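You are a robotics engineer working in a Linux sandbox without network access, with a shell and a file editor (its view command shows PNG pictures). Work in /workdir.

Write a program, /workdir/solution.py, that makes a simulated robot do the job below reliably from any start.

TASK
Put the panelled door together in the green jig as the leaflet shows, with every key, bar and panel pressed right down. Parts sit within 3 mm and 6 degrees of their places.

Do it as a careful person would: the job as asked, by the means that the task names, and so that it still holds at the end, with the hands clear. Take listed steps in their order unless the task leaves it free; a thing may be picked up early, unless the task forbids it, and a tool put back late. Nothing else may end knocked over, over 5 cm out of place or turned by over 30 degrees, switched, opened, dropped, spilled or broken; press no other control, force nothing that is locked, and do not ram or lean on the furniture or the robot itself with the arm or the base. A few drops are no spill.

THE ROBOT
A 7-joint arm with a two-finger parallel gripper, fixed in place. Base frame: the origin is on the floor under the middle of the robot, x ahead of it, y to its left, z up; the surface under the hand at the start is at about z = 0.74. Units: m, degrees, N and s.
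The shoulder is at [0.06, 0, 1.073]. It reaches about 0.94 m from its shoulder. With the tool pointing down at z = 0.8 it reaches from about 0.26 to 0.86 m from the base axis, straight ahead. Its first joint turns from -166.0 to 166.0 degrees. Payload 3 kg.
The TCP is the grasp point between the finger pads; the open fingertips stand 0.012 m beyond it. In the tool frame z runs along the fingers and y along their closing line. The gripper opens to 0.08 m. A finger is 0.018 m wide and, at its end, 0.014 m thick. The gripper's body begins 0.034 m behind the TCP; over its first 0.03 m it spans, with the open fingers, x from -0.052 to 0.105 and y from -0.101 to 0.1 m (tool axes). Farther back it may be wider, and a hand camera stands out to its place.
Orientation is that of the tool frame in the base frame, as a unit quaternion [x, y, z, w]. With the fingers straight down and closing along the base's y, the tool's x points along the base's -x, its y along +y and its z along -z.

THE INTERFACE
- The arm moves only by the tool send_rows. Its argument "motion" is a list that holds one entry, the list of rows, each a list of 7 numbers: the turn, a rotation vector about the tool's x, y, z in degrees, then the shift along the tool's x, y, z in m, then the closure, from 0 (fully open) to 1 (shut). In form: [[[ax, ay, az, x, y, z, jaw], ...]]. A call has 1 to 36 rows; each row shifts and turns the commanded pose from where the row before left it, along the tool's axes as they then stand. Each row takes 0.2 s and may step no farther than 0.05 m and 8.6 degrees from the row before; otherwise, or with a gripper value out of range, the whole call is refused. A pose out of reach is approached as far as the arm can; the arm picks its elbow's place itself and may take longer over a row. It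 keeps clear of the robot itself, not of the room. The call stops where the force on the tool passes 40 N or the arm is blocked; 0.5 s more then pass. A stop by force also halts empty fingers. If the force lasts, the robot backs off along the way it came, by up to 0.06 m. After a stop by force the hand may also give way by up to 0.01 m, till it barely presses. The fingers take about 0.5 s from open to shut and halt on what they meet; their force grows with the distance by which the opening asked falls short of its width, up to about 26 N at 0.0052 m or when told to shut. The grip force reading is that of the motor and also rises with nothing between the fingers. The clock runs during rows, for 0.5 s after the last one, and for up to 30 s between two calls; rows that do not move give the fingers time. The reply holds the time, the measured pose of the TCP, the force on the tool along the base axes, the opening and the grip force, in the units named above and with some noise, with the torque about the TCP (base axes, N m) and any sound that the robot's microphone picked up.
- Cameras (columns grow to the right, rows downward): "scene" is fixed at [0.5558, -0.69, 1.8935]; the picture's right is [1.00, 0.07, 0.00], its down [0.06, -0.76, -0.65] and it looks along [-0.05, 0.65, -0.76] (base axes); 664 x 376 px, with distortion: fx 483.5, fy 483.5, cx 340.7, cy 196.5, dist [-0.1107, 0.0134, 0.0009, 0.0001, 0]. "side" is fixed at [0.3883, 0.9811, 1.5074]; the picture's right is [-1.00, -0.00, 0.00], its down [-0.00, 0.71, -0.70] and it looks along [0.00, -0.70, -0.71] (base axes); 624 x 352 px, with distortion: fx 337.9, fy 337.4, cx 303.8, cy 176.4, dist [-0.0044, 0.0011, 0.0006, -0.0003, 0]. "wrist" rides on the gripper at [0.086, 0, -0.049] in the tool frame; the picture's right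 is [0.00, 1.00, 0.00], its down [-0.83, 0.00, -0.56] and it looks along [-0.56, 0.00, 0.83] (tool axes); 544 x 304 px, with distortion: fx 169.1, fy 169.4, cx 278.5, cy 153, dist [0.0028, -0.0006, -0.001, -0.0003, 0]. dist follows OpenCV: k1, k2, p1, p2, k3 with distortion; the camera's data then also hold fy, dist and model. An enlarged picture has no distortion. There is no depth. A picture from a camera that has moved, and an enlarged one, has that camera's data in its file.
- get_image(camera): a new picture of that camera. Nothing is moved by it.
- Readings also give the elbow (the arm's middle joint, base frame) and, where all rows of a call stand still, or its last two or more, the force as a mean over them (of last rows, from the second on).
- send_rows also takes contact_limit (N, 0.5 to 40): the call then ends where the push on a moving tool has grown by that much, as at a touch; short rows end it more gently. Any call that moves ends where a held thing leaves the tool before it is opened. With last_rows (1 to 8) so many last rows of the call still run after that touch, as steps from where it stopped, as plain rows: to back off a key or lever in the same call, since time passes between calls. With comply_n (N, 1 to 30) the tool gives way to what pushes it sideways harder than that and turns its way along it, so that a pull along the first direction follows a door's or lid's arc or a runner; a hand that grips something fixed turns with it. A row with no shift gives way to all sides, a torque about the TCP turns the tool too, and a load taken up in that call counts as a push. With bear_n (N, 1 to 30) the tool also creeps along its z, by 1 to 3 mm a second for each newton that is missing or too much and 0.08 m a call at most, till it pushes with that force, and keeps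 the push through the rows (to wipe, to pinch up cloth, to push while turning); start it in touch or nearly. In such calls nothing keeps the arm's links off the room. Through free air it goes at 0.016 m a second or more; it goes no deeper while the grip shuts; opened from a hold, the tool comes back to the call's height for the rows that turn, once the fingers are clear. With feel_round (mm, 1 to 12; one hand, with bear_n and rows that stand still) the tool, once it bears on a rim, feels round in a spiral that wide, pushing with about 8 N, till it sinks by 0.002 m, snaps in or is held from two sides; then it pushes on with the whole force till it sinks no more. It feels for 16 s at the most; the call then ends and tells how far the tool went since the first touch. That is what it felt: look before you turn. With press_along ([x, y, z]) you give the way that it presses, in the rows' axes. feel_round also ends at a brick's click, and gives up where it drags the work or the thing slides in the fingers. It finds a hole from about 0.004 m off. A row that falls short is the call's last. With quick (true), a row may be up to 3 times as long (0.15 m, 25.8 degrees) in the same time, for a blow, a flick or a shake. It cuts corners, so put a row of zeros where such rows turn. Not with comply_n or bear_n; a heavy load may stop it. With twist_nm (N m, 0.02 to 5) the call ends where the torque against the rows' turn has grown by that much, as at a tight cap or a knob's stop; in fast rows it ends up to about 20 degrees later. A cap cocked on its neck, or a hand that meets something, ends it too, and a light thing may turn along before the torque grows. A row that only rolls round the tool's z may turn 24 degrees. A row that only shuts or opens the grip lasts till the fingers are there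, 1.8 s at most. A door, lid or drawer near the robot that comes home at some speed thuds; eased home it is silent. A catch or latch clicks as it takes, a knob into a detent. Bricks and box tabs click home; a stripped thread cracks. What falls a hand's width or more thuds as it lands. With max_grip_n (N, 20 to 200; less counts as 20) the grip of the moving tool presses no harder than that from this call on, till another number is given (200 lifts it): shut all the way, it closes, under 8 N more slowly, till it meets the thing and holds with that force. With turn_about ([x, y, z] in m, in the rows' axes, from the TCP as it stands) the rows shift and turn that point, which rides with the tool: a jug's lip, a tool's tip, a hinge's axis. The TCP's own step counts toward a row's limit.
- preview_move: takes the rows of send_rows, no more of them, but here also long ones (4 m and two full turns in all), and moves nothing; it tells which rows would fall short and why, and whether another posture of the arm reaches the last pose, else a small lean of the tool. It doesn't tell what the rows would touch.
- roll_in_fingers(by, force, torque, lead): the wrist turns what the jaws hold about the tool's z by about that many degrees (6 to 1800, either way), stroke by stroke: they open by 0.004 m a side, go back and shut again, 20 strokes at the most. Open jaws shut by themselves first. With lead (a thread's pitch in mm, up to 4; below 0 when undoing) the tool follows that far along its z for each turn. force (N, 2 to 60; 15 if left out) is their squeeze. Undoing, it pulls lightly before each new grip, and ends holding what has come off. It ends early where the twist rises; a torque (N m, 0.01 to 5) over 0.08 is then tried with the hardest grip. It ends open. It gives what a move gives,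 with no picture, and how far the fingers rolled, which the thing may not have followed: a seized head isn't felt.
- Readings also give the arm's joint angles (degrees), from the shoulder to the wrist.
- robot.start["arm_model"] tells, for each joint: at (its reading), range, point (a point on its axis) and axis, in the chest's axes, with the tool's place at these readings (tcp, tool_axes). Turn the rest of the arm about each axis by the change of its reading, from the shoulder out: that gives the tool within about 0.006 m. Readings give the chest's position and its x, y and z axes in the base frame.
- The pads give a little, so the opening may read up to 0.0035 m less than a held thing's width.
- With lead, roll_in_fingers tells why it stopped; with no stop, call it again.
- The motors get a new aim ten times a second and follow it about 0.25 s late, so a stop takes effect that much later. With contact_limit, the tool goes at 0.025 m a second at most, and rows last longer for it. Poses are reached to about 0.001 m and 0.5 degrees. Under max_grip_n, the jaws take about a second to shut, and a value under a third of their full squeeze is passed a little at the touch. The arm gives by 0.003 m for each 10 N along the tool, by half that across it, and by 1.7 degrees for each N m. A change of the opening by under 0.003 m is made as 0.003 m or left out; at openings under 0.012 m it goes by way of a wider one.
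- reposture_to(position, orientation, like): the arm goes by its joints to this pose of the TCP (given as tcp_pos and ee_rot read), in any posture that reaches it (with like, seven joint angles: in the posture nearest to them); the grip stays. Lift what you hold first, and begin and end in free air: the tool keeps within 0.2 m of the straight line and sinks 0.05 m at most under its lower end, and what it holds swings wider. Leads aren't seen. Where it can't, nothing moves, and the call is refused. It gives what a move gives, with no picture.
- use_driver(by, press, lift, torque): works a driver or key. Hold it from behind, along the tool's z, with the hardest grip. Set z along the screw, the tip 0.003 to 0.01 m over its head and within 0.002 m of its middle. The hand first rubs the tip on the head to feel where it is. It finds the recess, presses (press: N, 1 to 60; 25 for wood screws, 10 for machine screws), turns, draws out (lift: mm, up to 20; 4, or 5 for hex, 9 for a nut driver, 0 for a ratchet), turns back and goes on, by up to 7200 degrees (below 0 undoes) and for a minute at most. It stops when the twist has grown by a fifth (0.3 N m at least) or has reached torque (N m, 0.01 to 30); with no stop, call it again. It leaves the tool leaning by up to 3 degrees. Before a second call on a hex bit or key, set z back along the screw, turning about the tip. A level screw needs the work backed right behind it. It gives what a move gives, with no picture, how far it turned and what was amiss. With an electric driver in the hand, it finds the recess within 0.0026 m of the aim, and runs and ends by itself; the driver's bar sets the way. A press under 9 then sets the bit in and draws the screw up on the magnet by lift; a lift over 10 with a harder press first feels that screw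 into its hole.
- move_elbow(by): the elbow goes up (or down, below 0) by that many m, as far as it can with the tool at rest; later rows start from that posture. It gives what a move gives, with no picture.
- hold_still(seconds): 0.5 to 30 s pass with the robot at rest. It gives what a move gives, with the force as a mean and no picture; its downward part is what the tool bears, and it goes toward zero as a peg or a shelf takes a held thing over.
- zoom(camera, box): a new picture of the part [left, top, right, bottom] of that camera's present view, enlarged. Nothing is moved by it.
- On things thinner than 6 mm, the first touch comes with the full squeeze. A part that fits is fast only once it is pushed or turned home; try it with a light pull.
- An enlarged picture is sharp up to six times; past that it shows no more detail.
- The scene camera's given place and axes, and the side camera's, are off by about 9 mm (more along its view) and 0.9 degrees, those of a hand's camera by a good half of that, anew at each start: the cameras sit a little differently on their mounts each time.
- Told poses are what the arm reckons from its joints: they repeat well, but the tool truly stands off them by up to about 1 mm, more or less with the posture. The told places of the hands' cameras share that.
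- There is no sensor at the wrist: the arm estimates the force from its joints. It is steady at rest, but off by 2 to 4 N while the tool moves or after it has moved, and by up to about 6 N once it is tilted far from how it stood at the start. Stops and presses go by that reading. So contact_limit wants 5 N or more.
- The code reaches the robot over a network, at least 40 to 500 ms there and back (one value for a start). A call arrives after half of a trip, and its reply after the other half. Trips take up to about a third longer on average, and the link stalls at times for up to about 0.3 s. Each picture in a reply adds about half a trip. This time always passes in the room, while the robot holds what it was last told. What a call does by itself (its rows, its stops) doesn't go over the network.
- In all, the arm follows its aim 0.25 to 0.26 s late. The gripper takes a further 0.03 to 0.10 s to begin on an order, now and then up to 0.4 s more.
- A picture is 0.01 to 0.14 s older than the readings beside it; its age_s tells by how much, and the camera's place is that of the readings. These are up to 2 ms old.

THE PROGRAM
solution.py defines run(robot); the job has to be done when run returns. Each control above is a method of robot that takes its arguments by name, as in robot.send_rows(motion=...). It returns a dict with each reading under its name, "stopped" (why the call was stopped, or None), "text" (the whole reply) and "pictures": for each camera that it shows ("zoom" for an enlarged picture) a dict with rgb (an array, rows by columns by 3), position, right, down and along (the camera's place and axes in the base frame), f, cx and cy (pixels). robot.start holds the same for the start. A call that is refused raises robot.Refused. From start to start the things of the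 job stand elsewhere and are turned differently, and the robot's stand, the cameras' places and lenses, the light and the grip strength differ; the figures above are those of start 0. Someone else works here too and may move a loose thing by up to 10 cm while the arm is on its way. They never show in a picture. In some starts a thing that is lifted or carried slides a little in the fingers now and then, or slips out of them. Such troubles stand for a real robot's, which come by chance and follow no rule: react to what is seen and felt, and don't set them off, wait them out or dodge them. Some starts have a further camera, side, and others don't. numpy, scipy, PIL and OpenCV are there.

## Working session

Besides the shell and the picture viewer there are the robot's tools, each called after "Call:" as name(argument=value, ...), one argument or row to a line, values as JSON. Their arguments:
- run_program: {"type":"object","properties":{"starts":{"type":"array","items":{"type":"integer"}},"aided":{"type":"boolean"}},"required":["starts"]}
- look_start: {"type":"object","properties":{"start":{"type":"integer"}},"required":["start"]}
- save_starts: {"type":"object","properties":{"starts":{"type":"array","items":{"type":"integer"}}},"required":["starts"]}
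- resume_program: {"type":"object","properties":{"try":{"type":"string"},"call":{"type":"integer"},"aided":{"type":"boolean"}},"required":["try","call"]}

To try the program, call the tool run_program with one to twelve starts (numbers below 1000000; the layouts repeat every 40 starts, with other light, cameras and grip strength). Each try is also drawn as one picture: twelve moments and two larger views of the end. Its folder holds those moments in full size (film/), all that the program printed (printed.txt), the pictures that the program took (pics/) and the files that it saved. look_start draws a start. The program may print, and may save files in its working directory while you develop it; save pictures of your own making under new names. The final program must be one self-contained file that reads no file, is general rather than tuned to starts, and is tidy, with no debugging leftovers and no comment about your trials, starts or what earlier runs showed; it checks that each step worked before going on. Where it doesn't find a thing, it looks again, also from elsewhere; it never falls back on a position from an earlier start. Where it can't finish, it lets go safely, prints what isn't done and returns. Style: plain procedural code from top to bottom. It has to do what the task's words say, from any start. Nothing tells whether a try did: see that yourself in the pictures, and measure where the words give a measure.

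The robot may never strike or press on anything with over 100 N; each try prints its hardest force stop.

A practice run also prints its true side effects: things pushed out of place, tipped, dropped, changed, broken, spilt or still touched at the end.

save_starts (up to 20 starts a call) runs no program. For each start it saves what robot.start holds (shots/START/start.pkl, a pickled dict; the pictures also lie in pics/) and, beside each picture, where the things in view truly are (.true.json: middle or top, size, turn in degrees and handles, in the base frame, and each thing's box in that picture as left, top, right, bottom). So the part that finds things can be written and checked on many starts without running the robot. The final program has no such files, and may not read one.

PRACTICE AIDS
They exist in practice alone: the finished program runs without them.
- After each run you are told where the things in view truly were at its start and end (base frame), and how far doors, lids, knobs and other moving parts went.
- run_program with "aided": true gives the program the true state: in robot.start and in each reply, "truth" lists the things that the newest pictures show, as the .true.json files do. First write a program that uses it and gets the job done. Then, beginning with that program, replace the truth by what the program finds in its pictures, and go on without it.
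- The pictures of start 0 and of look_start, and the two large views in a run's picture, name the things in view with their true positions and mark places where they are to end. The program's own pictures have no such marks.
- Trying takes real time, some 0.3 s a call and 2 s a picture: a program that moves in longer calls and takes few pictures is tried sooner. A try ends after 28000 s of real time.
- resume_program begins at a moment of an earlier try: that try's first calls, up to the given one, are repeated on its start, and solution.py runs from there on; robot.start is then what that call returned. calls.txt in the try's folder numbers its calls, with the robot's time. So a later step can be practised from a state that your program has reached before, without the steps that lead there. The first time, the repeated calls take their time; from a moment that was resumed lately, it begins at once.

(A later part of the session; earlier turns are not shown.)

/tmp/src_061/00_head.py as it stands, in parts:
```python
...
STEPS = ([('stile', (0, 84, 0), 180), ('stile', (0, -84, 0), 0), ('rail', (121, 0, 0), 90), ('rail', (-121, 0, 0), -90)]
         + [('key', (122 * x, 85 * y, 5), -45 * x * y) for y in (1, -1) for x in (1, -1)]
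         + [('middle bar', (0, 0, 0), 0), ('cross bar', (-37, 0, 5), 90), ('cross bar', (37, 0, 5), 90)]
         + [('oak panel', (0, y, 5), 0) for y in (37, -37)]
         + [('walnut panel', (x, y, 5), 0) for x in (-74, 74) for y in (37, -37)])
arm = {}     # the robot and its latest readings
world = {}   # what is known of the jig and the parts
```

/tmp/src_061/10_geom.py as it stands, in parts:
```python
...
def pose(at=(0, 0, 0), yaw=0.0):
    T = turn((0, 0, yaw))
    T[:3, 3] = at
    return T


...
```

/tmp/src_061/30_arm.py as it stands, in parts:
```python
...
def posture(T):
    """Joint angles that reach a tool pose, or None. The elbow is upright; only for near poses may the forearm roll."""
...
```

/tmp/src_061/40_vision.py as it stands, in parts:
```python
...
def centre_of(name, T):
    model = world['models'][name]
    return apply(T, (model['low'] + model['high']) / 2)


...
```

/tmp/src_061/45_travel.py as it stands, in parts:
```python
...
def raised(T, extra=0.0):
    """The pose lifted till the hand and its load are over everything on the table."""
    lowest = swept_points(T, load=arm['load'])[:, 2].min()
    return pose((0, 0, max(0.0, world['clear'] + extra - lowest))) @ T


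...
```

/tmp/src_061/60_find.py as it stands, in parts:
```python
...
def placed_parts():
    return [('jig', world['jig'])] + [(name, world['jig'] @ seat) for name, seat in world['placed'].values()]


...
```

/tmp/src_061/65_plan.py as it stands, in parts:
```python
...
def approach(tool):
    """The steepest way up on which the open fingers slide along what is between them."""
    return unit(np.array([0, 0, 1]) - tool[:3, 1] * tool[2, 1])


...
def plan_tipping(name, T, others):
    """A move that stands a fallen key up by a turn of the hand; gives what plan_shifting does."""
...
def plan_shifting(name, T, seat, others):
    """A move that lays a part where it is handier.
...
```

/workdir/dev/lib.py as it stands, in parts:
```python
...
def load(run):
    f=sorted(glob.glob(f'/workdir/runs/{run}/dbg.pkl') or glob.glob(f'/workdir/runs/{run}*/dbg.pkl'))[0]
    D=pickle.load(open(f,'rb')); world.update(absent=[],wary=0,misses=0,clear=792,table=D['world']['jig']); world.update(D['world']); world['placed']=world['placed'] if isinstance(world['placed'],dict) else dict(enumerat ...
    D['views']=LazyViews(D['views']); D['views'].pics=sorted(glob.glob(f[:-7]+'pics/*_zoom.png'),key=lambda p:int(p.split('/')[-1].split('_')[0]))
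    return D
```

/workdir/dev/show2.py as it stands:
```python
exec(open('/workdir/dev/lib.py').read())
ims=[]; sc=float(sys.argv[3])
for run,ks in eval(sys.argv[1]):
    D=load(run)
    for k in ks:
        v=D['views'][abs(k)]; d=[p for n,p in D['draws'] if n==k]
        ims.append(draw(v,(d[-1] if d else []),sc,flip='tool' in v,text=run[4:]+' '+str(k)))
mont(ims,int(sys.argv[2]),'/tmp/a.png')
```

Call:
run_program(
  starts=[56,105,106,107,108,109,110,111,112,114,115,116],
  aided=true,
)

```text
start 56: the program ran to its end; ended at 1622 s after 1020 calls; force stops 0; side effects: none; picture: runs/061_start56/film.png
truly, at the start (base frame, m): long mitred stile middle [0.185, 0.617, 0.757], turned 43.0 degrees; short mitred rail middle [0.343, 0.557, 0.757], turned 41.0 degrees; short cross bar middle [0.692, 0.098, 0.754], turned 46.0 degrees; long mitred stile middle [0.267, 0.58, 0.757], turned 41.0 degrees; short mitred rail middle [0.388, 0.505, 0.757], turned 41.0 degrees; short cross bar middle [0.721, 0.07, 0.754], turned 46.0 degrees; long middle bar middle [0.675, 0.143, 0.757], turned 46.0 degrees; walnut panel middle [0.728, -0.077, 0.758], turned -44.0 degrees; walnut panel middle [0.833, 0.03, 0.758], turned -44.0 degrees; oak panel middle [0.78, -0.023, 0.758], turned -44.0 degrees; oak panel middle [0.845, 0.148, 0.758], turned -44.0 degrees; walnut panel middle [0.912, 0.085, 0.758], turned -18.0 degrees; walnut panel middle [0.67, -0.034, 0.758], turned -44.0 degrees; butterfly key middle [0.122, 0.453, 0.747], turned -35.0 degrees; butterfly key middle [0.242, 0.382, 0.76], turned -1.0 degrees; butterfly key middle [0.244, 0.462, 0.76], turned -43.0 degrees
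truly, at the end (base frame, m): long mitred stile middle [0.476, 0.278, 0.763], turned -45.0 degrees; short mitred rail middle [0.45, 0.424, 0.763], turned -135.0 degrees; short cross bar middle [0.509, 0.364, 0.765], turned 45.0 degrees; long mitred stile middle [0.595, 0.397, 0.763], turned 135.0 degrees; short mitred rail middle [0.621, 0.252, 0.763], turned 45.0 degrees; short cross bar middle [0.561, 0.312, 0.765], turned 45.0 degrees; long middle bar middle [0.535, 0.338, 0.763], turned 135.0 degrees; walnut panel middle [0.457, 0.364, 0.769], turned -45.0 degrees; walnut panel middle [0.614, 0.312, 0.769], turned -45.0 degrees; oak panel middle [0.562, 0.364, 0.769], turned -45.0 degrees; oak panel middle [0.509, 0.312, 0.769], turned -45.0 degrees; walnut panel middle [0.562, 0.26, 0.769], turned 45.0 degrees; walnut panel middle [0.509, 0.417, 0.769], turned -45.0 degrees; butterfly key middle [0.389, 0.364, 0.771], turned 89.0 degrees; butterfly key middle [0.682, 0.311, 0.771], turned -90.0 degrees; butterfly key middle [0.562, 0.192, 0.771], turned -1.0 degrees
real 1673 s; cpu 96 s; MB 379 calls 1020 placed 17

start 105: the program ran to its end; ended at 1467 s after 972 calls; force stops 1, the hardest at 40 N; side effects: none; picture: runs/061_start105/film.png
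truly, at the start (base frame, m): long mitred stile middle [0.204, 0.587, 0.757], turned 43.0 degrees; short mitred rail middle [0.328, 0.516, 0.757], turned 43.0 degrees; short cross bar middle [0.714, 0.045, 0.754], turned 44.0 degrees; long mitred stile middle [0.251, 0.537, 0.757], turned 43.0 degrees; short mitred rail middle [0.374, 0.467, 0.757], turned 43.0 degrees; short cross bar middle [0.742, 0.016, 0.754], turned 44.0 degrees; long middle bar middle [0.698, 0.09, 0.757], turned 44.0 degrees; walnut panel middle [0.745, -0.131, 0.758], turned -46.0 degrees; walnut panel middle [0.853, -0.026, 0.758], turned -46.0 degrees; oak panel middle [0.799, -0.079, 0.758], turned -46.0 degrees; oak panel middle [0.867, 0.091, 0.758], turned -46.0 degrees; walnut panel middle [0.939, 0.037, 0.758], turned 13.0 degrees; walnut panel middle [0.688, -0.086, 0.758], turned -46.0 degrees; butterfly key middle [0.199, 0.388, 0.76], turned -57.0 degrees; butterfly key middle [0.237, 0.347, 0.76], turned -49.0 degrees; butterfly key middle [0.232, 0.418, 0.76], turned -41.0 degrees
truly, at the end (base frame, m): long mitred stile middle [0.478, 0.207, 0.763], turned -45.0 degrees; short mitred rail middle [0.451, 0.352, 0.763], turned -135.0 degrees; short cross bar middle [0.511, 0.293, 0.765], turned 45.0 degrees; long mitred stile middle [0.596, 0.326, 0.763], turned 135.0 degrees; short mitred rail middle [0.622, 0.182, 0.763], turned 45.0 degrees; short cross bar middle [0.563, 0.241, 0.765], turned 45.0 degrees; long middle bar middle [0.537, 0.267, 0.763], turned 135.0 degrees; walnut panel middle [0.459, 0.293, 0.769], turned -45.0 degrees; walnut panel middle [0.615, 0.241, 0.769], turned -45.0 degrees; oak panel middle [0.563, 0.293, 0.769], turned -45.0 degrees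; oak panel middle [0.511, 0.241, 0.769], turned -45.0 degrees; walnut panel middle [0.563, 0.189, 0.769], turned 45.0 degrees; walnut panel middle [0.511, 0.345, 0.769], turned -45.0 degrees; butterfly key middle [0.391, 0.292, 0.771], turned -90.0 degrees; butterfly key middle [0.563, 0.121, 0.771], turned 1.0 degrees; butterfly key middle [0.51, 0.413, 0.771], turned 0.0 degrees
real 1482 s; cpu 91 s; MB 380 calls 972 placed 17

start 106: the program ran to its end; ended at 1479 s after 1004 calls; force stops 0; side effects: none; picture: runs/061_start106/film.png
truly, at the start (base frame, m): long mitred stile middle [0.18, 0.736, 0.757], turned 45.0 degrees; short mitred rail middle [0.305, 0.669, 0.757], turned 45.0 degrees; short cross bar middle [0.651, 0.248, 0.754], turned 44.0 degrees; long mitred stile middle [0.228, 0.688, 0.757], turned 45.0 degrees; short mitred rail middle [0.353, 0.621, 0.757], turned 45.0 degrees; short cross bar middle [0.679, 0.219, 0.754], turned 44.0 degrees; long middle bar middle [0.635, 0.294, 0.757], turned 44.0 degrees; walnut panel middle [0.683, 0.072, 0.758], turned -46.0 degrees; walnut panel middle [0.791, 0.177, 0.758], turned -46.0 degrees; oak panel middle [0.737, 0.125, 0.758], turned -46.0 degrees; oak panel middle [0.805, 0.294, 0.758], turned -46.0 degrees; walnut panel middle [0.844, 0.229, 0.758], turned -46.0 degrees; walnut panel middle [0.626, 0.117, 0.758], turned -46.0 degrees; butterfly key middle [0.181, 0.537, 0.76], turned -55.0 degrees; butterfly key middle [0.22, 0.497, 0.76], turned -47.0 degrees; butterfly key middle [0.212, 0.568, 0.76], turned -39.0 degrees
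truly, at the end (base frame, m): long mitred stile middle [0.442, 0.386, 0.763], turned -45.0 degrees; short mitred rail middle [0.416, 0.531, 0.763], turned -135.0 degrees; short cross bar middle [0.475, 0.472, 0.766], turned 45.0 degrees; long mitred stile middle [0.56, 0.505, 0.763], turned 135.0 degrees; short mitred rail middle [0.586, 0.36, 0.763], turned 45.0 degrees; short cross bar middle [0.527, 0.42, 0.765], turned 45.0 degrees; long middle bar middle [0.501, 0.446, 0.763], turned 135.0 degrees; walnut panel middle [0.423, 0.472, 0.769], turned -45.0 degrees; walnut panel middle [0.579, 0.42, 0.769], turned -45.0 degrees; oak panel middle [0.527, 0.472, 0.769], turned -45.0 degrees; oak panel middle [0.475, 0.42, 0.769], turned -45.0 degrees; walnut panel middle [0.527, 0.368, 0.769], turned -45.0 degrees; walnut panel middle [0.475, 0.525, 0.769], turned -45.0 degrees; butterfly key middle [0.475, 0.592, 0.771], turned 0.0 degrees; butterfly key middle [0.647, 0.419, 0.771], turned -90.0 degrees; butterfly key middle [0.355, 0.472, 0.771], turned -89.0 degrees
real 1670 s; cpu 81 s; MB 381 calls 1004 placed 17

start 107: the program ran to its end; ended at 1401 s after 893 calls; force stops 0; side effects: none; picture: runs/061_start107/film.png
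truly, at the start (base frame, m): long mitred stile middle [0.139, 0.582, 0.757], turned 42.0 degrees; short mitred rail middle [0.262, 0.51, 0.757], turned 42.0 degrees; short cross bar middle [0.649, 0.041, 0.754], turned 45.0 degrees; long mitred stile middle [0.185, 0.532, 0.757], turned 42.0 degrees; short mitred rail middle [0.308, 0.459, 0.757], turned 42.0 degrees; short cross bar middle [0.677, 0.012, 0.754], turned 45.0 degrees; long middle bar middle [0.632, 0.086, 0.757], turned 45.0 degrees; walnut panel middle [0.683, -0.135, 0.758], turned -45.0 degrees; walnut panel middle [0.789, -0.029, 0.758], turned -45.0 degrees; oak panel middle [0.736, -0.082, 0.758], turned -45.0 degrees; oak panel middle [0.802, 0.088, 0.758], turned -45.0 degrees; walnut panel middle [0.872, 0.039, 0.758], turned 38.0 degrees; walnut panel middle [0.625, -0.091, 0.758], turned -45.0 degrees; butterfly key middle [0.131, 0.383, 0.76], turned -58.0 degrees; butterfly key middle [0.15, 0.343, 0.76], turned -43.0 degrees; butterfly key middle [0.164, 0.413, 0.76], turned -42.0 degrees
truly, at the end (base frame, m): long mitred stile middle [0.406, 0.207, 0.763], turned -45.0 degrees; short mitred rail middle [0.38, 0.352, 0.763], turned -135.0 degrees; short cross bar middle [0.439, 0.293, 0.765], turned 45.0 degrees; long mitred stile middle [0.524, 0.326, 0.763], turned 135.0 degrees; short mitred rail middle [0.551, 0.181, 0.763], turned 45.0 degrees; short cross bar middle [0.492, 0.241, 0.765], turned 45.0 degrees; long middle bar middle [0.466, 0.267, 0.763], turned 135.0 degrees; walnut panel middle [0.387, 0.293, 0.769], turned -45.0 degrees; walnut panel middle [0.544, 0.241, 0.769], turned -45.0 degrees; oak panel middle [0.492, 0.293, 0.769], turned -45.0 degrees;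 oak panel middle [0.44, 0.241, 0.769], turned -45.0 degrees; walnut panel middle [0.491, 0.188, 0.769], turned 45.0 degrees; walnut panel middle [0.439, 0.345, 0.769], turned -45.0 degrees; butterfly key middle [0.438, 0.413, 0.771], turned 0.0 degrees; butterfly key middle [0.612, 0.241, 0.771], turned -90.0 degrees; butterfly key middle [0.319, 0.293, 0.771], turned -90.0 degrees
real 1457 s; cpu 73 s; MB 380 calls 893 placed 17

start 108: the program ran to its end; ended at 1322 s after 947 calls; force stops 0; side effects: none; picture: runs/061_start108/film.png
truly, at the start (base frame, m): long mitred stile middle [0.119, 0.606, 0.757], turned 41.0 degrees; short mitred rail middle [0.24, 0.531, 0.757], turned 41.0 degrees; short cross bar middle [0.564, 0.085, 0.754], turned 45.0 degrees; long mitred stile middle [0.164, 0.554, 0.757], turned 41.0 degrees; short mitred rail middle [0.285, 0.479, 0.757], turned 41.0 degrees; short cross bar middle [0.592, 0.057, 0.754], turned 45.0 degrees; long middle bar middle [0.547, 0.13, 0.757], turned 45.0 degrees; walnut panel middle [0.597, -0.09, 0.758], turned -45.0 degrees; walnut panel middle [0.703, 0.015, 0.758], turned -45.0 degrees; oak panel middle [0.65, -0.037, 0.758], turned -45.0 degrees; oak panel middle [0.716, 0.133, 0.758], turned -45.0 degrees; walnut panel middle [0.757, 0.068, 0.758], turned -45.0 degrees; walnut panel middle [0.539, -0.046, 0.758], turned -45.0 degrees; butterfly key middle [0.084, 0.366, 0.747], turned -1.0 degrees; butterfly key middle [0.144, 0.364, 0.76], turned -51.0 degrees; butterfly key middle [0.141, 0.436, 0.76], turned -43.0 degrees
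truly, at the end (base frame, m): long mitred stile middle [0.37, 0.243, 0.763], turned -45.0 degrees; short mitred rail middle [0.344, 0.388, 0.763], turned -135.0 degrees; short cross bar middle [0.403, 0.329, 0.765], turned 45.0 degrees; long mitred stile middle [0.489, 0.362, 0.763], turned 135.0 degrees; short mitred rail middle [0.515, 0.217, 0.763], turned 45.0 degrees; short cross bar middle [0.455, 0.277, 0.765], turned 45.0 degrees; long middle bar middle [0.429, 0.303, 0.763], turned 135.0 degrees; walnut panel middle [0.351, 0.329, 0.769], turned -45.0 degrees; walnut panel middle [0.508, 0.277, 0.769], turned -45.0 degrees; oak panel middle [0.456, 0.329, 0.769], turned -45.0 degrees; oak panel middle [0.403, 0.277, 0.769], turned -45.0 degrees; walnut panel middle [0.456, 0.225, 0.769], turned -45.0 degrees; walnut panel middle [0.404, 0.381, 0.769], turned -45.0 degrees; butterfly key middle [0.283, 0.329, 0.771], turned -90.0 degrees; butterfly key middle [0.456, 0.156, 0.771], turned 0.0 degrees; butterfly key middle [0.576, 0.276, 0.771], turned -90.0 degrees
real 1441 s; cpu 76 s; MB 380 calls 947 placed 17

start 109: the program ran to its end; ended at 1578 s after 954 calls; force stops 0; side effects: none; picture: runs/061_start109/film.png
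truly, at the start (base frame, m): long mitred stile middle [0.26, 0.605, 0.757], turned 42.0 degrees; short mitred rail middle [0.383, 0.532, 0.757], turned 42.0 degrees; short cross bar middle [0.735, 0.068, 0.754], turned 51.0 degrees; long mitred stile middle [0.306, 0.554, 0.757], turned 42.0 degrees; short mitred rail middle [0.429, 0.482, 0.757], turned 42.0 degrees; short cross bar middle [0.766, 0.043, 0.754], turned 51.0 degrees; long middle bar middle [0.713, 0.111, 0.757], turned 51.0 degrees; walnut panel middle [0.787, -0.103, 0.758], turned -39.0 degrees; walnut panel middle [0.881, 0.014, 0.758], turned -39.0 degrees; oak panel middle [0.834, -0.045, 0.758], turned -39.0 degrees; oak panel middle [0.882, 0.132, 0.758], turned -39.0 degrees; walnut panel middle [0.929, 0.072, 0.758], turned -39.0 degrees; walnut panel middle [0.725, -0.066, 0.758], turned -39.0 degrees; butterfly key middle [0.223, 0.41, 0.76], turned -106.0 degrees; butterfly key middle [0.278, 0.374, 0.76], turned -44.0 degrees; butterfly key middle [0.286, 0.436, 0.76], turned -42.0 degrees
truly, at the end (base frame, m): long mitred stile middle [0.512, 0.243, 0.763], turned -45.0 degrees; short mitred rail middle [0.658, 0.217, 0.763], turned 45.0 degrees; short cross bar middle [0.546, 0.329, 0.766], turned 45.0 degrees; long mitred stile middle [0.632, 0.362, 0.763], turned 135.0 degrees; short mitred rail middle [0.487, 0.389, 0.763], turned -135.0 degrees; short cross bar middle [0.599, 0.277, 0.765], turned 45.0 degrees; long middle bar middle [0.572, 0.303, 0.763], turned 135.0 degrees; walnut panel middle [0.494, 0.329, 0.769], turned -45.0 degrees; walnut panel middle [0.651, 0.277, 0.769], turned -45.0 degrees; oak panel middle [0.599, 0.329, 0.769], turned -45.0 degrees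; oak panel middle [0.546, 0.277, 0.769], turned -45.0 degrees; walnut panel middle [0.599, 0.225, 0.769], turned -45.0 degrees; walnut panel middle [0.546, 0.382, 0.769], turned -45.0 degrees; butterfly key middle [0.546, 0.449, 0.771], turned 179.0 degrees; butterfly key middle [0.598, 0.156, 0.771], turned 0.0 degrees; butterfly key middle [0.718, 0.277, 0.771], turned -90.0 degrees
real 1660 s; cpu 89 s; MB 372 calls 954 placed 17

start 110: the program ran to its end; ended at 1034 s after 629 calls; force stops 0; side effects: none; picture: runs/061_start110/film.png
truly, at the start (base frame, m): long mitred stile middle [0.292, 0.557, 0.757], turned 52.0 degrees; short mitred rail middle [0.356, 0.414, 0.757], turned 41.0 degrees; short cross bar middle [0.718, -0.046, 0.754], turned 52.0 degrees; long mitred stile middle [0.279, 0.438, 0.757], turned 41.0 degrees; short mitred rail middle [0.4, 0.363, 0.757], turned 41.0 degrees; short cross bar middle [0.749, -0.07, 0.754], turned 52.0 degrees; long middle bar middle [0.696, -0.003, 0.757], turned 52.0 degrees; walnut panel middle [0.773, -0.216, 0.758], turned -38.0 degrees; walnut panel middle [0.865, -0.097, 0.758], turned -38.0 degrees; oak panel middle [0.819, -0.157, 0.758], turned -38.0 degrees; oak panel middle [0.864, 0.021, 0.758], turned -38.0 degrees; walnut panel middle [0.912, -0.038, 0.758], turned -38.0 degrees; walnut panel middle [0.71, -0.179, 0.758], turned -38.0 degrees; butterfly key middle [0.167, 0.267, 0.752], turned 45.0 degrees; butterfly key middle [0.259, 0.248, 0.76], turned -51.0 degrees; butterfly key middle [0.271, 0.313, 0.76], turned 116.0 degrees
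truly, at the end (base frame, m): long mitred stile middle [0.475, 0.135, 0.763], turned -45.0 degrees; short mitred rail middle [0.448, 0.281, 0.763], turned -135.0 degrees; short cross bar middle [0.718, -0.046, 0.754], turned 52.0 degrees; long mitred stile middle [0.594, 0.254, 0.763], turned 135.0 degrees; short mitred rail middle [0.62, 0.109, 0.763], turned 45.0 degrees; short cross bar middle [0.749, -0.07, 0.754], turned 52.0 degrees; long middle bar middle [0.696, -0.003, 0.757], turned 52.0 degrees; walnut panel middle [0.773, -0.216, 0.758], turned -38.0 degrees; walnut panel middle [0.865, -0.097, 0.758], turned -38.0 degrees; oak panel middle [0.819, -0.157, 0.758], turned -38.0 degrees; oak panel middle [0.864, 0.021, 0.758], turned -38.0 degrees; walnut panel middle [0.912, -0.038, 0.758], turned -38.0 degrees; walnut panel middle [0.71, -0.179, 0.758], turned -38.0 degrees; butterfly key middle [0.167, 0.267, 0.752], turned 45.0 degrees; butterfly key middle [0.681, 0.169, 0.771], turned -89.0 degrees; butterfly key middle [0.561, 0.049, 0.771], turned -179.0 degrees
Not done: key, middle bar, cross bar, cross bar, oak panel, oak panel, walnut panel, walnut panel, walnut panel, walnut panel
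real 924 s; cpu 247 s; MB 380 calls 629 placed 7

start 111: the program ran to its end; ended at 1327 s after 939 calls; force stops 0; side effects: none; picture: runs/061_start111/film.png
truly, at the start (base frame, m): long mitred stile middle [0.038, 0.733, 0.757], turned 46.0 degrees; short mitred rail middle [0.165, 0.669, 0.757], turned 46.0 degrees; short cross bar middle [0.531, 0.218, 0.754], turned 40.0 degrees; long mitred stile middle [0.086, 0.686, 0.757], turned 46.0 degrees; short mitred rail middle [0.213, 0.622, 0.757], turned 46.0 degrees; short cross bar middle [0.557, 0.188, 0.754], turned 40.0 degrees; long middle bar middle [0.499, 0.268, 0.757], turned 40.0 degrees; walnut panel middle [0.55, 0.041, 0.758], turned -50.0 degrees; walnut panel middle [0.664, 0.138, 0.758], turned -50.0 degrees; oak panel middle [0.607, 0.089, 0.758], turned -50.0 degrees; oak panel middle [0.687, 0.254, 0.758], turned -50.0 degrees; walnut panel middle [0.722, 0.186, 0.758], turned -50.0 degrees; walnut panel middle [0.496, 0.089, 0.758], turned -50.0 degrees; butterfly key middle [-0.005, 0.514, 0.747], turned 109.0 degrees; butterfly key middle [0.083, 0.495, 0.76], turned -46.0 degrees; butterfly key middle [0.074, 0.566, 0.76], turned -38.0 degrees
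truly, at the end (base frame, m): long mitred stile middle [0.299, 0.385, 0.763], turned -45.0 degrees; short mitred rail middle [0.273, 0.53, 0.763], turned -135.0 degrees; short cross bar middle [0.332, 0.471, 0.765], turned 45.0 degrees; long mitred stile middle [0.418, 0.504, 0.763], turned 135.0 degrees; short mitred rail middle [0.444, 0.359, 0.763], turned 45.0 degrees; short cross bar middle [0.385, 0.419, 0.765], turned 45.0 degrees; long middle bar middle [0.359, 0.445, 0.763], turned 135.0 degrees; walnut panel middle [0.28, 0.472, 0.769], turned 45.0 degrees; walnut panel middle [0.437, 0.419, 0.769], turned -45.0 degrees; oak panel middle [0.385, 0.471, 0.769], turned -45.0 degrees; oak panel middle [0.332, 0.419, 0.769], turned -45.0 degrees; walnut panel middle [0.385, 0.367, 0.769], turned -45.0 degrees; walnut panel middle [0.333, 0.523, 0.769], turned 45.0 degrees; butterfly key middle [0.332, 0.591, 0.771], turned 180.0 degrees; butterfly key middle [0.505, 0.418, 0.771], turned -90.0 degrees; butterfly key middle [0.213, 0.471, 0.771], turned -90.0 degrees
real 1439 s; cpu 74 s; MB 380 calls 939 placed 17

start 112: the program ran to its end; ended at 1507 s after 911 calls; force stops 0; side effects: none; picture: runs/061_start112/film.png
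truly, at the start (base frame, m): long mitred stile middle [0.436, 0.342, 0.757], turned 3.0 degrees; short mitred rail middle [0.485, 0.208, 0.757], turned 3.0 degrees; short cross bar middle [0.419, -0.35, 0.754], turned 5.0 degrees; long mitred stile middle [0.439, 0.274, 0.757], turned 3.0 degrees; short mitred rail middle [0.489, 0.14, 0.757], turned 3.0 degrees; short cross bar middle [0.423, -0.39, 0.754], turned 5.0 degrees; long middle bar middle [0.435, -0.304, 0.757], turned 5.0 degrees; walnut panel middle [0.333, -0.507, 0.758], turned -85.0 degrees; walnut panel middle [0.483, -0.493, 0.758], turned -85.0 degrees; oak panel middle [0.408, -0.5, 0.758], turned -85.0 degrees; oak panel middle [0.567, -0.411, 0.758], turned -85.0 degrees; walnut panel middle [0.557, -0.486, 0.758], turned -85.0 degrees; walnut panel middle [0.317, -0.436, 0.758], turned -85.0 degrees; butterfly key middle [0.304, 0.192, 0.76], turned -97.0 degrees; butterfly key middle [0.307, 0.136, 0.76], turned -89.0 degrees; butterfly key middle [0.349, 0.195, 0.76], turned -81.0 degrees
truly, at the end (base frame, m): long mitred stile middle [0.383, -0.09, 0.763], turned -90.0 degrees; short mitred rail middle [0.468, 0.031, 0.763], turned -180.0 degrees; short cross bar middle [0.468, -0.053, 0.766], turned 0.0 degrees; long mitred stile middle [0.552, -0.09, 0.763], turned 90.0 degrees; short mitred rail middle [0.468, -0.211, 0.763], turned 0.0 degrees; short cross bar middle [0.468, -0.127, 0.765], turned 0.0 degrees; long middle bar middle [0.468, -0.09, 0.763], turned 90.0 degrees; walnut panel middle [0.431, -0.016, 0.769], turned -90.0 degrees; walnut panel middle [0.505, -0.164, 0.769], turned -90.0 degrees; oak panel middle [0.505, -0.09, 0.769], turned -90.0 degrees; oak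 panel middle [0.431, -0.09, 0.769], turned -90.0 degrees; walnut panel middle [0.431, -0.164, 0.769], turned -90.0 degrees; walnut panel middle [0.505, -0.016, 0.769], turned -90.0 degrees; butterfly key middle [0.552, 0.032, 0.771], turned -45.0 degrees; butterfly key middle [0.552, -0.212, 0.771], turned 45.0 degrees; butterfly key middle [0.383, 0.032, 0.771], turned -135.0 degrees
real 1520 s; cpu 69 s; MB 380 calls 911 placed 17

start 114: the program ran to its end; ended at 1524 s after 930 calls; force stops 0; side effects: none; picture: runs/061_start114/film.png
truly, at the start (base frame, m): long mitred stile middle [0.56, 0.238, 0.757], turned -5.0 degrees; short mitred rail middle [0.591, 0.099, 0.757], turned -5.0 degrees; short cross bar middle [0.533, -0.464, 0.754], turned 4.0 degrees; long mitred stile middle [0.555, 0.17, 0.757], turned -5.0 degrees; short mitred rail middle [0.585, 0.031, 0.757], turned -5.0 degrees; short cross bar middle [0.535, -0.504, 0.754], turned 4.0 degrees; long middle bar middle [0.549, -0.418, 0.757], turned 4.0 degrees; walnut panel middle [0.443, -0.618, 0.758], turned -86.0 degrees; walnut panel middle [0.593, -0.608, 0.758], turned -86.0 degrees; oak panel middle [0.518, -0.613, 0.758], turned -86.0 degrees; oak panel middle [0.679, -0.527, 0.758], turned -86.0 degrees; walnut panel middle [0.668, -0.603, 0.758], turned -86.0 degrees; walnut panel middle [0.428, -0.547, 0.758], turned -86.0 degrees; butterfly key middle [0.409, 0.127, 0.76], turned -83.0 degrees; butterfly key middle [0.38, 0.05, 0.76], turned 71.0 degrees; butterfly key middle [0.454, 0.104, 0.76], turned -89.0 degrees
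truly, at the end (base frame, m): long mitred stile middle [0.484, -0.191, 0.763], turned -90.0 degrees; short mitred rail middle [0.568, -0.07, 0.763], turned -180.0 degrees; short cross bar middle [0.569, -0.154, 0.765], turned 0.0 degrees; long mitred stile middle [0.652, -0.191, 0.763], turned 90.0 degrees; short mitred rail middle [0.568, -0.312, 0.763], turned 0.0 degrees; short cross bar middle [0.568, -0.228, 0.765], turned 0.0 degrees; long middle bar middle [0.568, -0.192, 0.763], turned 90.0 degrees; walnut panel middle [0.532, -0.117, 0.769], turned -90.0 degrees; walnut panel middle [0.606, -0.266, 0.769], turned -90.0 degrees; oak panel middle [0.605, -0.191, 0.769], turned -90.0 degrees; oak panel middle [0.532, -0.191, 0.769], turned -90.0 degrees; walnut panel middle [0.531, -0.265, 0.769], turned -91.0 degrees; walnut panel middle [0.605, -0.117, 0.769], turned -90.0 degrees; butterfly key middle [0.653, -0.069, 0.771], turned -45.0 degrees; butterfly key middle [0.653, -0.314, 0.771], turned 45.0 degrees; butterfly key middle [0.483, -0.07, 0.771], turned -135.0 degrees
real 1537 s; cpu 81 s; MB 380 calls 930 placed 17

start 115: the program ran to its end; ended at 1354 s after 950 calls; force stops 0; side effects: none; picture: runs/061_start115/film.png
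truly, at the start (base frame, m): long mitred stile middle [0.214, 0.599, 0.757], turned -126.0 degrees; short mitred rail middle [0.37, 0.554, 0.757], turned 45.0 degrees; short cross bar middle [0.702, 0.138, 0.754], turned 45.0 degrees; long mitred stile middle [0.292, 0.572, 0.757], turned 45.0 degrees; short mitred rail middle [0.418, 0.506, 0.757], turned 45.0 degrees; short cross bar middle [0.731, 0.11, 0.754], turned 45.0 degrees; long middle bar middle [0.685, 0.183, 0.757], turned 45.0 degrees; walnut panel middle [0.737, -0.037, 0.758], turned -45.0 degrees; walnut panel middle [0.843, 0.069, 0.758], turned -45.0 degrees; oak panel middle [0.79, 0.016, 0.758], turned -45.0 degrees; oak panel middle [0.855, 0.187, 0.758], turned -45.0 degrees; walnut panel middle [0.895, 0.123, 0.758], turned -45.0 degrees; walnut panel middle [0.679, 0.006, 0.758], turned -45.0 degrees; butterfly key middle [0.205, 0.408, 0.756], turned 32.0 degrees; butterfly key middle [0.286, 0.381, 0.76], turned -47.0 degrees; butterfly key middle [0.278, 0.453, 0.76], turned -39.0 degrees
truly, at the end (base frame, m): long mitred stile middle [0.596, 0.397, 0.763], turned 135.0 degrees; short mitred rail middle [0.451, 0.423, 0.763], turned -135.0 degrees; short cross bar middle [0.51, 0.364, 0.765], turned 45.0 degrees; long mitred stile middle [0.476, 0.278, 0.763], turned -45.0 degrees; short mitred rail middle [0.622, 0.252, 0.763], turned 45.0 degrees; short cross bar middle [0.562, 0.311, 0.765], turned 45.0 degrees; long middle bar middle [0.536, 0.338, 0.763], turned 135.0 degrees; walnut panel middle [0.458, 0.364, 0.769], turned -45.0 degrees; walnut panel middle [0.615, 0.312, 0.769], turned -45.0 degrees; oak panel middle [0.563, 0.364, 0.769], turned -45.0 degrees; oak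 panel middle [0.51, 0.312, 0.769], turned -45.0 degrees; walnut panel middle [0.563, 0.259, 0.769], turned -45.0 degrees; walnut panel middle [0.51, 0.416, 0.769], turned -45.0 degrees; butterfly key middle [0.682, 0.312, 0.771], turned -90.0 degrees; butterfly key middle [0.511, 0.484, 0.771], turned 0.0 degrees; butterfly key middle [0.39, 0.364, 0.771], turned -91.0 degrees
real 1600 s; cpu 82 s; MB 380 calls 950 placed 17

start 116: the program ran to its end; ended at 1333 s after 890 calls; force stops 1, the hardest at 40 N; side effects: none; picture: runs/061_start116/film.png
truly, at the start (base frame, m): long mitred stile middle [0.446, 0.397, 0.757], turned 0.0 degrees; short mitred rail middle [0.489, 0.262, 0.757], turned 0.0 degrees; short cross bar middle [0.428, -0.288, 0.754], turned -3.0 degrees; long mitred stile middle [0.447, 0.329, 0.757], turned 0.0 degrees; short mitred rail middle [0.49, 0.194, 0.757], turned 0.0 degrees; short cross bar middle [0.426, -0.328, 0.754], turned -3.0 degrees; long middle bar middle [0.45, -0.245, 0.757], turned -3.0 degrees; walnut panel middle [0.32, -0.43, 0.758], turned -93.0 degrees; walnut panel middle [0.47, -0.438, 0.758], turned -93.0 degrees; oak panel middle [0.395, -0.434, 0.758], turned -93.0 degrees; oak panel middle [0.566, -0.369, 0.758], turned -93.0 degrees; walnut panel middle [0.574, -0.461, 0.758], turned 31.0 degrees; walnut panel middle [0.314, -0.357, 0.758], turned -93.0 degrees; butterfly key middle [0.307, 0.254, 0.76], turned -100.0 degrees; butterfly key middle [0.308, 0.198, 0.76], turned -92.0 degrees; butterfly key middle [0.352, 0.255, 0.76], turned -84.0 degrees
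truly, at the end (base frame, m): long mitred stile middle [0.383, -0.041, 0.763], turned -90.0 degrees; short mitred rail middle [0.467, 0.081, 0.763], turned -180.0 degrees; short cross bar middle [0.467, -0.003, 0.766], turned 0.0 degrees; long mitred stile middle [0.551, -0.04, 0.763], turned 90.0 degrees; short mitred rail middle [0.467, -0.161, 0.763], turned 0.0 degrees; short cross bar middle [0.467, -0.077, 0.765], turned 0.0 degrees; long middle bar middle [0.467, -0.04, 0.763], turned 90.0 degrees; walnut panel middle [0.43, 0.034, 0.769], turned -90.0 degrees; walnut panel middle [0.504, -0.114, 0.769], turned -90.0 degrees; oak panel middle [0.504, -0.04, 0.769], turned -90.0 degrees; oak panel middle [0.43, -0.04, 0.769], turned -90.0 degrees; walnut panel middle [0.43, -0.114, 0.769], turned 90.0 degrees; walnut panel middle [0.504, 0.034, 0.769], turned -90.0 degrees; butterfly key middle [0.552, 0.082, 0.771], turned -45.0 degrees; butterfly key middle [0.552, -0.162, 0.771], turned -132.0 degrees; butterfly key middle [0.383, 0.081, 0.771], turned -135.0 degrees
real 1412 s; cpu 70 s; MB 380 calls 890 placed 17
```

```bash
cd /workdir && export OMP_NUM_THREADS=1 && grep -n "=====\|LOST\|DROP\|STOP\|plan\|examine\|REFUSED\|grip\|last look" runs/061_start110/dbg.txt | sed -n '24,90p' | cut -c1-170
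```

```text
162:173|v41 plan shift [-17.02  -0.    21.12   0.   133.18   0.  ] (np.float64(14.000000002061574), 8)
182:180|v44 examine key [259.68 247.56 747.26] 0.14 0.79 moved 2.35
184:180|v44 plan fit [  0.     0.    26.5  127.28 127.28  -0.  ] (24, 10)
185:183|v45 last look [259.27 247.42 748.53] 0.10 0.85
189:187|v45 grip 23.20 [-0.36 -0.19 -0.67  0.03  0.25  0.22] [ 0.3 -0.4  1.6]
214:214|v49 ===== 5 key
216:218|v51 examine key [271.77 312.37 748.2 ] 0.47 0.77 moved 1.47
218:218|v51 plan fit [  0.     0.    26.5  127.28 127.28  -0.  ] (24, 10)
219:221|v52 last look [271.76 312.53 748.39] 0.08 0.84
223:225|v52 grip 0.00 [ 0.34 -0.08  0.39  0.25 -0.06  0.11] [0.4 0.3 0.7]
241:234|v55 examine key [318.79 246.43 747.44] 90.30 0.84 moved 14.76
242:238|v57 examine key [318.58 246.14 747.61] 89.93 0.69 moved 0.44
244:238|v57 plan shift [ -0.    10.61  12.44  57.88 -57.88  75.85] (np.float64(24.00000000000002), 8)
245:241|v58 last look [318.96 246.62 746.98] 90.11 0.58
249:245|v58 grip 23.20 [ 0.05 -0.16  0.18 -0.04 -0.11 -0.07] [0.3 0.3 1.7]
254:257|v61 examine key [346.02 421.69 754.6 ] 90.05 0.81 moved 0.93
256:257|v61 plan shift [ -0.    11.69  21.24 101.46 101.46 -41.05] (np.float64(24.00000000000007), 8)
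257:261|v62 last look [345.66 421.51 755.72] 90.19 0.78
261:265|v62 grip 23.20 [-0.03  0.48  0.21  0.03  0.13 -0.01] [-0.5  1.1  0.9]
266:279|v65 examine key [355.51 416.9  748.19] 0.16 0.87 moved 3.04
268:279|v65 plan fit [   0.      0.     26.5  -127.28  127.28    0.  ] (24, 10)
269:282|v66 last look [355.81 416.96 748.33] 0.05 0.80
273:286|v66 grip 23.20 [-0.33 -0.04  0.03  0.01 -0.16 -0.04] [0.1 0.  0.6]
294:309|v70 ===== 6 key
296:313|v72 examine key [378.79 211.65 793.07] 109.10 0.32 moved 13.55
297:317|v74 examine key [369.29 200.71 786.12] 90.93 0.33 moved 15.44
309:323|v77 examine key [176.28 275.59 752.88] 90.28 0.79 moved 12.68
310:327|v79 examine key [176.39 275.67 752.57] 90.11 0.82 moved 0.31
312:327|v79 plan shift [-16.77  -0.    21.23  -0.   133.89  -0.  ] (np.float64(14.000000002061574), 8)
330:334|v82 examine key [306.24 366.02 747.62] 0.21 0.85 moved 3.05
332:334|v82 plan fit [  0.     0.    26.5  127.28 127.28  -0.  ] (24, 10)
333:337|v83 last look [306.03 366.23 748.17] 0.09 0.83
337:341|v83 grip 23.20 [-0.41  0.43 -0.33  0.36 -0.02 -0.16] [0.8 0.3 1.5]
360:366|v87 ===== 7 key
362:370|v89 examine key [378.46 232.59 784.58] 92.88 0.40 moved 11.76
363:374|v91 examine key [374.26 251.32 775.56] 91.91 0.40 moved 21.24
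376:380|v94 examine key [158.39 257.71 751.34] 89.96 0.77 moved 14.17
377:384|v96 examine key [158.65 257.47 753.11] 89.78 0.77 moved 1.85
379:384|v96 plan shift [-16.74  -0.    21.24   0.   133.96   0.  ] (np.float64(14.000000002061572), 8)
380:386|v96 REFUSED reposture_to it found no way there; nothing moved
381:387|v96 REFUSED reposture_to it found no way there; nothing moved
382:389|v96 REFUSED reposture_to it found no way there; nothing moved
400:395|v99 examine key [378.   232.81 780.2 ] 99.58 0.57 moved 13.51
401:399|v101 examine key [348.85 226.17 774.58] 90.19 0.40 moved 16.19
403:399|v101 plan shift [-15.05   0.     9.93   0.    80.31   0.  ] (np.float64(14.000000002061576), 8)
404:402|v102 last look [376.54 231.68 781.43] 99.44 0.22
419:408|v105 examine key [176.33 275.6  752.83] 90.29 0.86 moved 13.16
420:412|v107 examine key [176.15 275.51 752.73] 90.19 0.77 moved 0.21
422:412|v107 plan shift [-16.83  -0.    21.2   -0.   133.71  -0.  ] (np.float64(14.000000002061586), 8)
440:419|v110 examine key [378.33 210.97 792.41] 108.48 0.33 moved 11.21
441:423|v112 examine key [369.37 200.15 788.43] 97.00 0.39 moved 14.47
455:429|v115 examine key [176.13 275.79 751.54] 90.20 0.85 moved 13.48
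456:433|v117 examine key [176.23 275.58 752.28] 90.10 0.81 moved 0.79
458:433|v117 plan shift [-16.8    0.    21.22  -0.   133.8   -0.  ] (np.float64(14.000000002061563), 8)
476:440|v120 examine key [376.93 207.37 782.63] 102.39 0.39 moved 13.74
477:444|v122 examine key [346.79 203.27 774.34] 87.30 0.50 moved 14.45
479:444|v122 plan shift [-14.01   0.    11.84  -0.    87.3   -0.  ] (np.float64(14.000000002061562), 8)
480:447|v123 last look [368.05 220.96 773.81] 93.01 0.03
495:453|v126 examine key [176.07 275.52 751.36] 90.14 0.81 moved 13.41
496:457|v128 examine key [176.23 275.4  753.1 ] 90.21 0.77 moved 1.74
498:457|v128 plan shift [-16.78  -0.    21.23   0.   133.86   0.  ] (np.float64(14.000000002061574), 8)
518:464|v131 examine key [380.42 211.94 786.57] 91.93 0.34 moved 9.15
519:468|v133 examine key [377.64 230.88 780.56] 105.14 0.40 moved 9.34
535:474|v136 examine key [176.05 275.75 751.14] 90.18 0.80 moved 13.65
536:478|v138 examine key [176.12 275.29 753.82] 90.24 0.76 moved 2.70
538:478|v138 plan shift [-16.8    0.    21.22   0.   133.82   0.  ] (np.float64(14.000000002061565), 8)
556:485|v141 examine key [379.31 211.75 787.87] 100.09 0.37 moved 9.92
```

View /workdir/runs/061_start110/film.png

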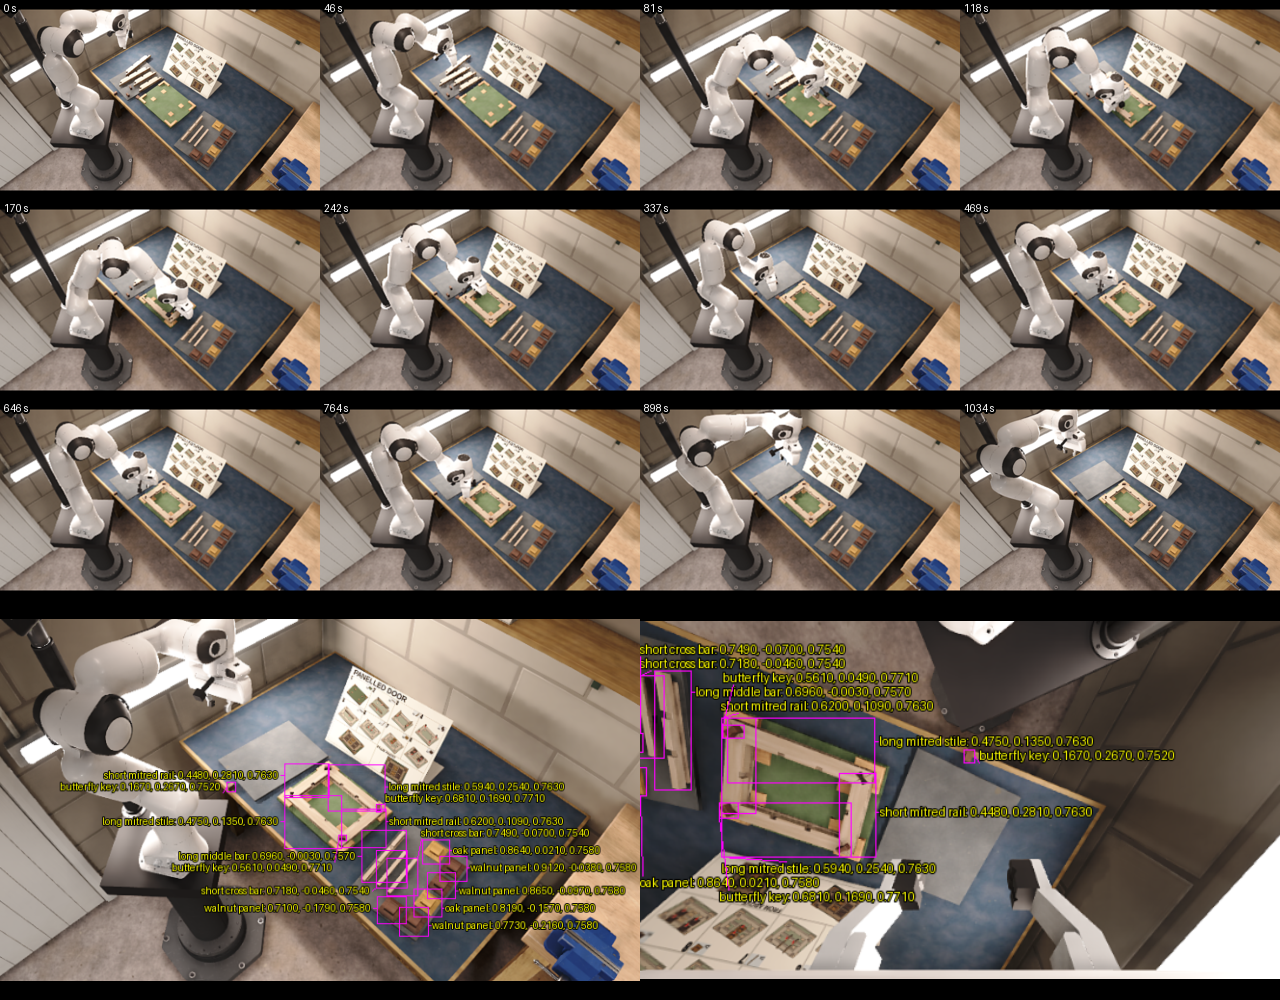

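```bash
cd /workdir && export OMP_NUM_THREADS=1 && cat > dev/t_110.py <<'EOF'
exec(open('/workdir/dev/lib.py').read())
D=load('061_start110')
print(sorted(D['snaps'])[4:22])
for n in range(383,392):
    k,a,o=D['log'][n]
    print(n,k,{x:np.round(y,2) for x,y in a.items() if x!='motion' and x!='camera'}, o if isinstance(o,str) else (np.round(o['joint angles']),o['stopped']))
for vn,call in ((79,327),(96,384)):
    T=[p for n,p in D['draws'] if n==vn][-1][0][1]
    s=max(k for k in D['snaps'] if k<=call); world.update(D['snaps'][s][0]); arm.update(D['snaps'][s][1])
    arm['joints']=np.array(D['log'][call-1][2]['joint angles'])
    print(T, centre_of('key',T), np.linalg.norm(centre_of('key',T)[:2]-arm['model']['shoulder']))
    others=placed_parts()
    p=plan_tipping('key',T,others); print('tip',p is not None)
    grip,width,play,S=p or plan_shifting('key',T,pose(*STEPS[7][1:]),others)
    up=approach(T@grip)
    print('grip',posture(T@grip))
    arm['opening']=44
    for extra in (0,12,30,70):
        e=raised(raised(pose(25*up)@T@grip),extra); print(extra,e[:3,3],posture(e))
EOF
python dev/t_110.py
```

```text
[165, 176, 214, 230, 252, 273, 309, 330, 366, 388, 401, 412, 433, 446, 457, 478, 499, 520]Traceback (most recent call last):
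  File "/workdir/dev/t_110.py", line 6, in <module>
    print(n,k,{x:np.round(y,2) for x,y in a.items() if x!='motion' and x!='camera'}, o if isinstance(o,str) else (np.round(o['joint angles']),o['stopped']))
                                                                                                                           ~^^^^^^^^^^^^^^^^
KeyError: 'joint angles'
```

```bash
cd /workdir && export OMP_NUM_THREADS=1 && python dev/show2.py "[('061_start110',[75,78,79,95,96,101])]" 3 0.75
```

```text
(no output)
```

View /tmp/a.png

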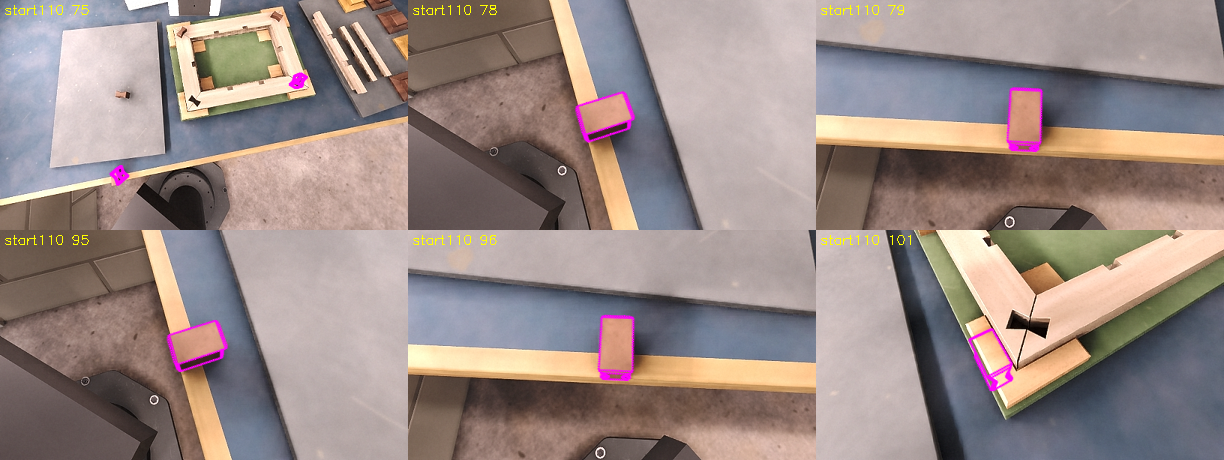

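```bash
cd /workdir && export OMP_NUM_THREADS=1 && sed -i "s/(np.round(o\['joint angles'\]),o\['stopped'\])/(np.round(o.get('joint angles',0)),o.get('stopped'))/; s/arm\['joints'\]=np.array(D\['log'\]\[call-1\]\[2\]\['joint angles'\])/arm['joints']=np.array(D['log'][call-2][2]['joint angles'])/" dev/t_110.py && python dev/t_110.py
```

```text
[165, 176, 214, 230, 252, 273, 309, 330, 366, 388, 401, 412, 433, 446, 457, 478, 499, 520]
383 zoom {'box': array([160,  55, 401, 189])} (np.int64(0), None)
384 send_rows {} (array([ 53.,   3.,  12., 161.,   6.,  26.,  12.]), None)
385 reposture_to {'position': array([0.16, 0.26, 0.82]), 'like': array([  -0.71,  -26.86,   95.36,  169.97, -155.  ,   21.25,   30.76]), 'orientation': array([ 0.86,  0.36,  0.35, -0.14])} it found no way there; nothing moved
386 reposture_to {'position': array([0.16, 0.33, 0.86]), 'like': array([ 26.04, -11.83,  53.58, 165.64, -74.75,  23.68,  21.13]), 'orientation': array([ 0.86, -0.41,  0.24, -0.19])} it found no way there; nothing moved
387 reposture_to {'position': array([0.18, 0.32, 0.85]), 'like': array([ 39.42,  -4.31,  32.69, 163.47, -34.62,  24.89,  16.32]), 'orientation': array([-0.69,  0.71, -0.13,  0.06])} (array([ 40.,  -4.,  32., 164., -36.,  25.,  17.]), None)
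388 reposture_to {'position': array([0.16, 0.33, 0.86]), 'like': array([ 26.04, -11.83,  53.58, 165.64, -74.75,  23.68,  21.13]), 'orientation': array([ 0.86, -0.41,  0.24, -0.19])} it found no way there; nothing moved
389 reposture_to {'position': array([0.19, 0.3 , 1.1 ]), 'like': array([ 67.21, -28.9 ,   0.  , 140.46,   0.01,  86.34,   0.02]), 'orientation': array([-0.55,  0.82, -0.09, -0.13])} (array([ 69., -29.,  -2., 141.,  -1.,  86.,   0.]), None)
390 zoom {'box': array([ 86,   0, 488, 225])} (np.int64(0), None)
391 reposture_to {'position': array([0.41, 0.22, 0.86]), 'like': array([ 32.07,   2.42,   0.  , 154.91,  -3.11,  20.92,  35.38]), 'orientation': array([ 0.  ,  1.  , -0.  ,  0.02])} (array([ 36.,   2.,  -4., 155.,  -3.,  21.,  35.]), None)
[[ -0.     0.71  -0.7  176.39]
 [  0.    -0.7   -0.71 275.67]
 [ -1.    -0.    -0.   752.57]
 [  0.     0.     0.     1.  ]] [167.61 266.77 752.54] 287.8433532274728
tip True
grip [ 156.91   33.26  -56.28  166.2  -155.     29.36   41.04]
0 [161.53 260.46 807.33] None
12 [161.53 260.46 819.33] None
30 [161.53 260.46 837.33] None
70 [161.53 260.46 877.33] None
[[ -0.    -0.71   0.7  158.65]
 [  0.01   0.7    0.71 257.47]
 [ -1.     0.     0.   753.11]
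 [  0.     0.     0.     1.  ]] [167.43 266.37 753.16] 287.404465360718
tip True
grip [ 61.34  23.72   0.   142.15  13.42  59.66   4.16]
0 [173.72 272.5  807.33] [ 61.06  17.28   0.   143.67  12.61  64.48   5.33]
12 [173.72 272.5  819.33] [ 60.98  15.27   0.   144.01  12.37  66.12   5.7 ]
30 [173.72 272.5  837.33] [ 60.85  12.32   0.   144.41  12.06  68.62   6.21]
70 [173.72 272.5  877.33] [ 60.59   6.08   0.   144.64  11.45  74.53   7.39]
```

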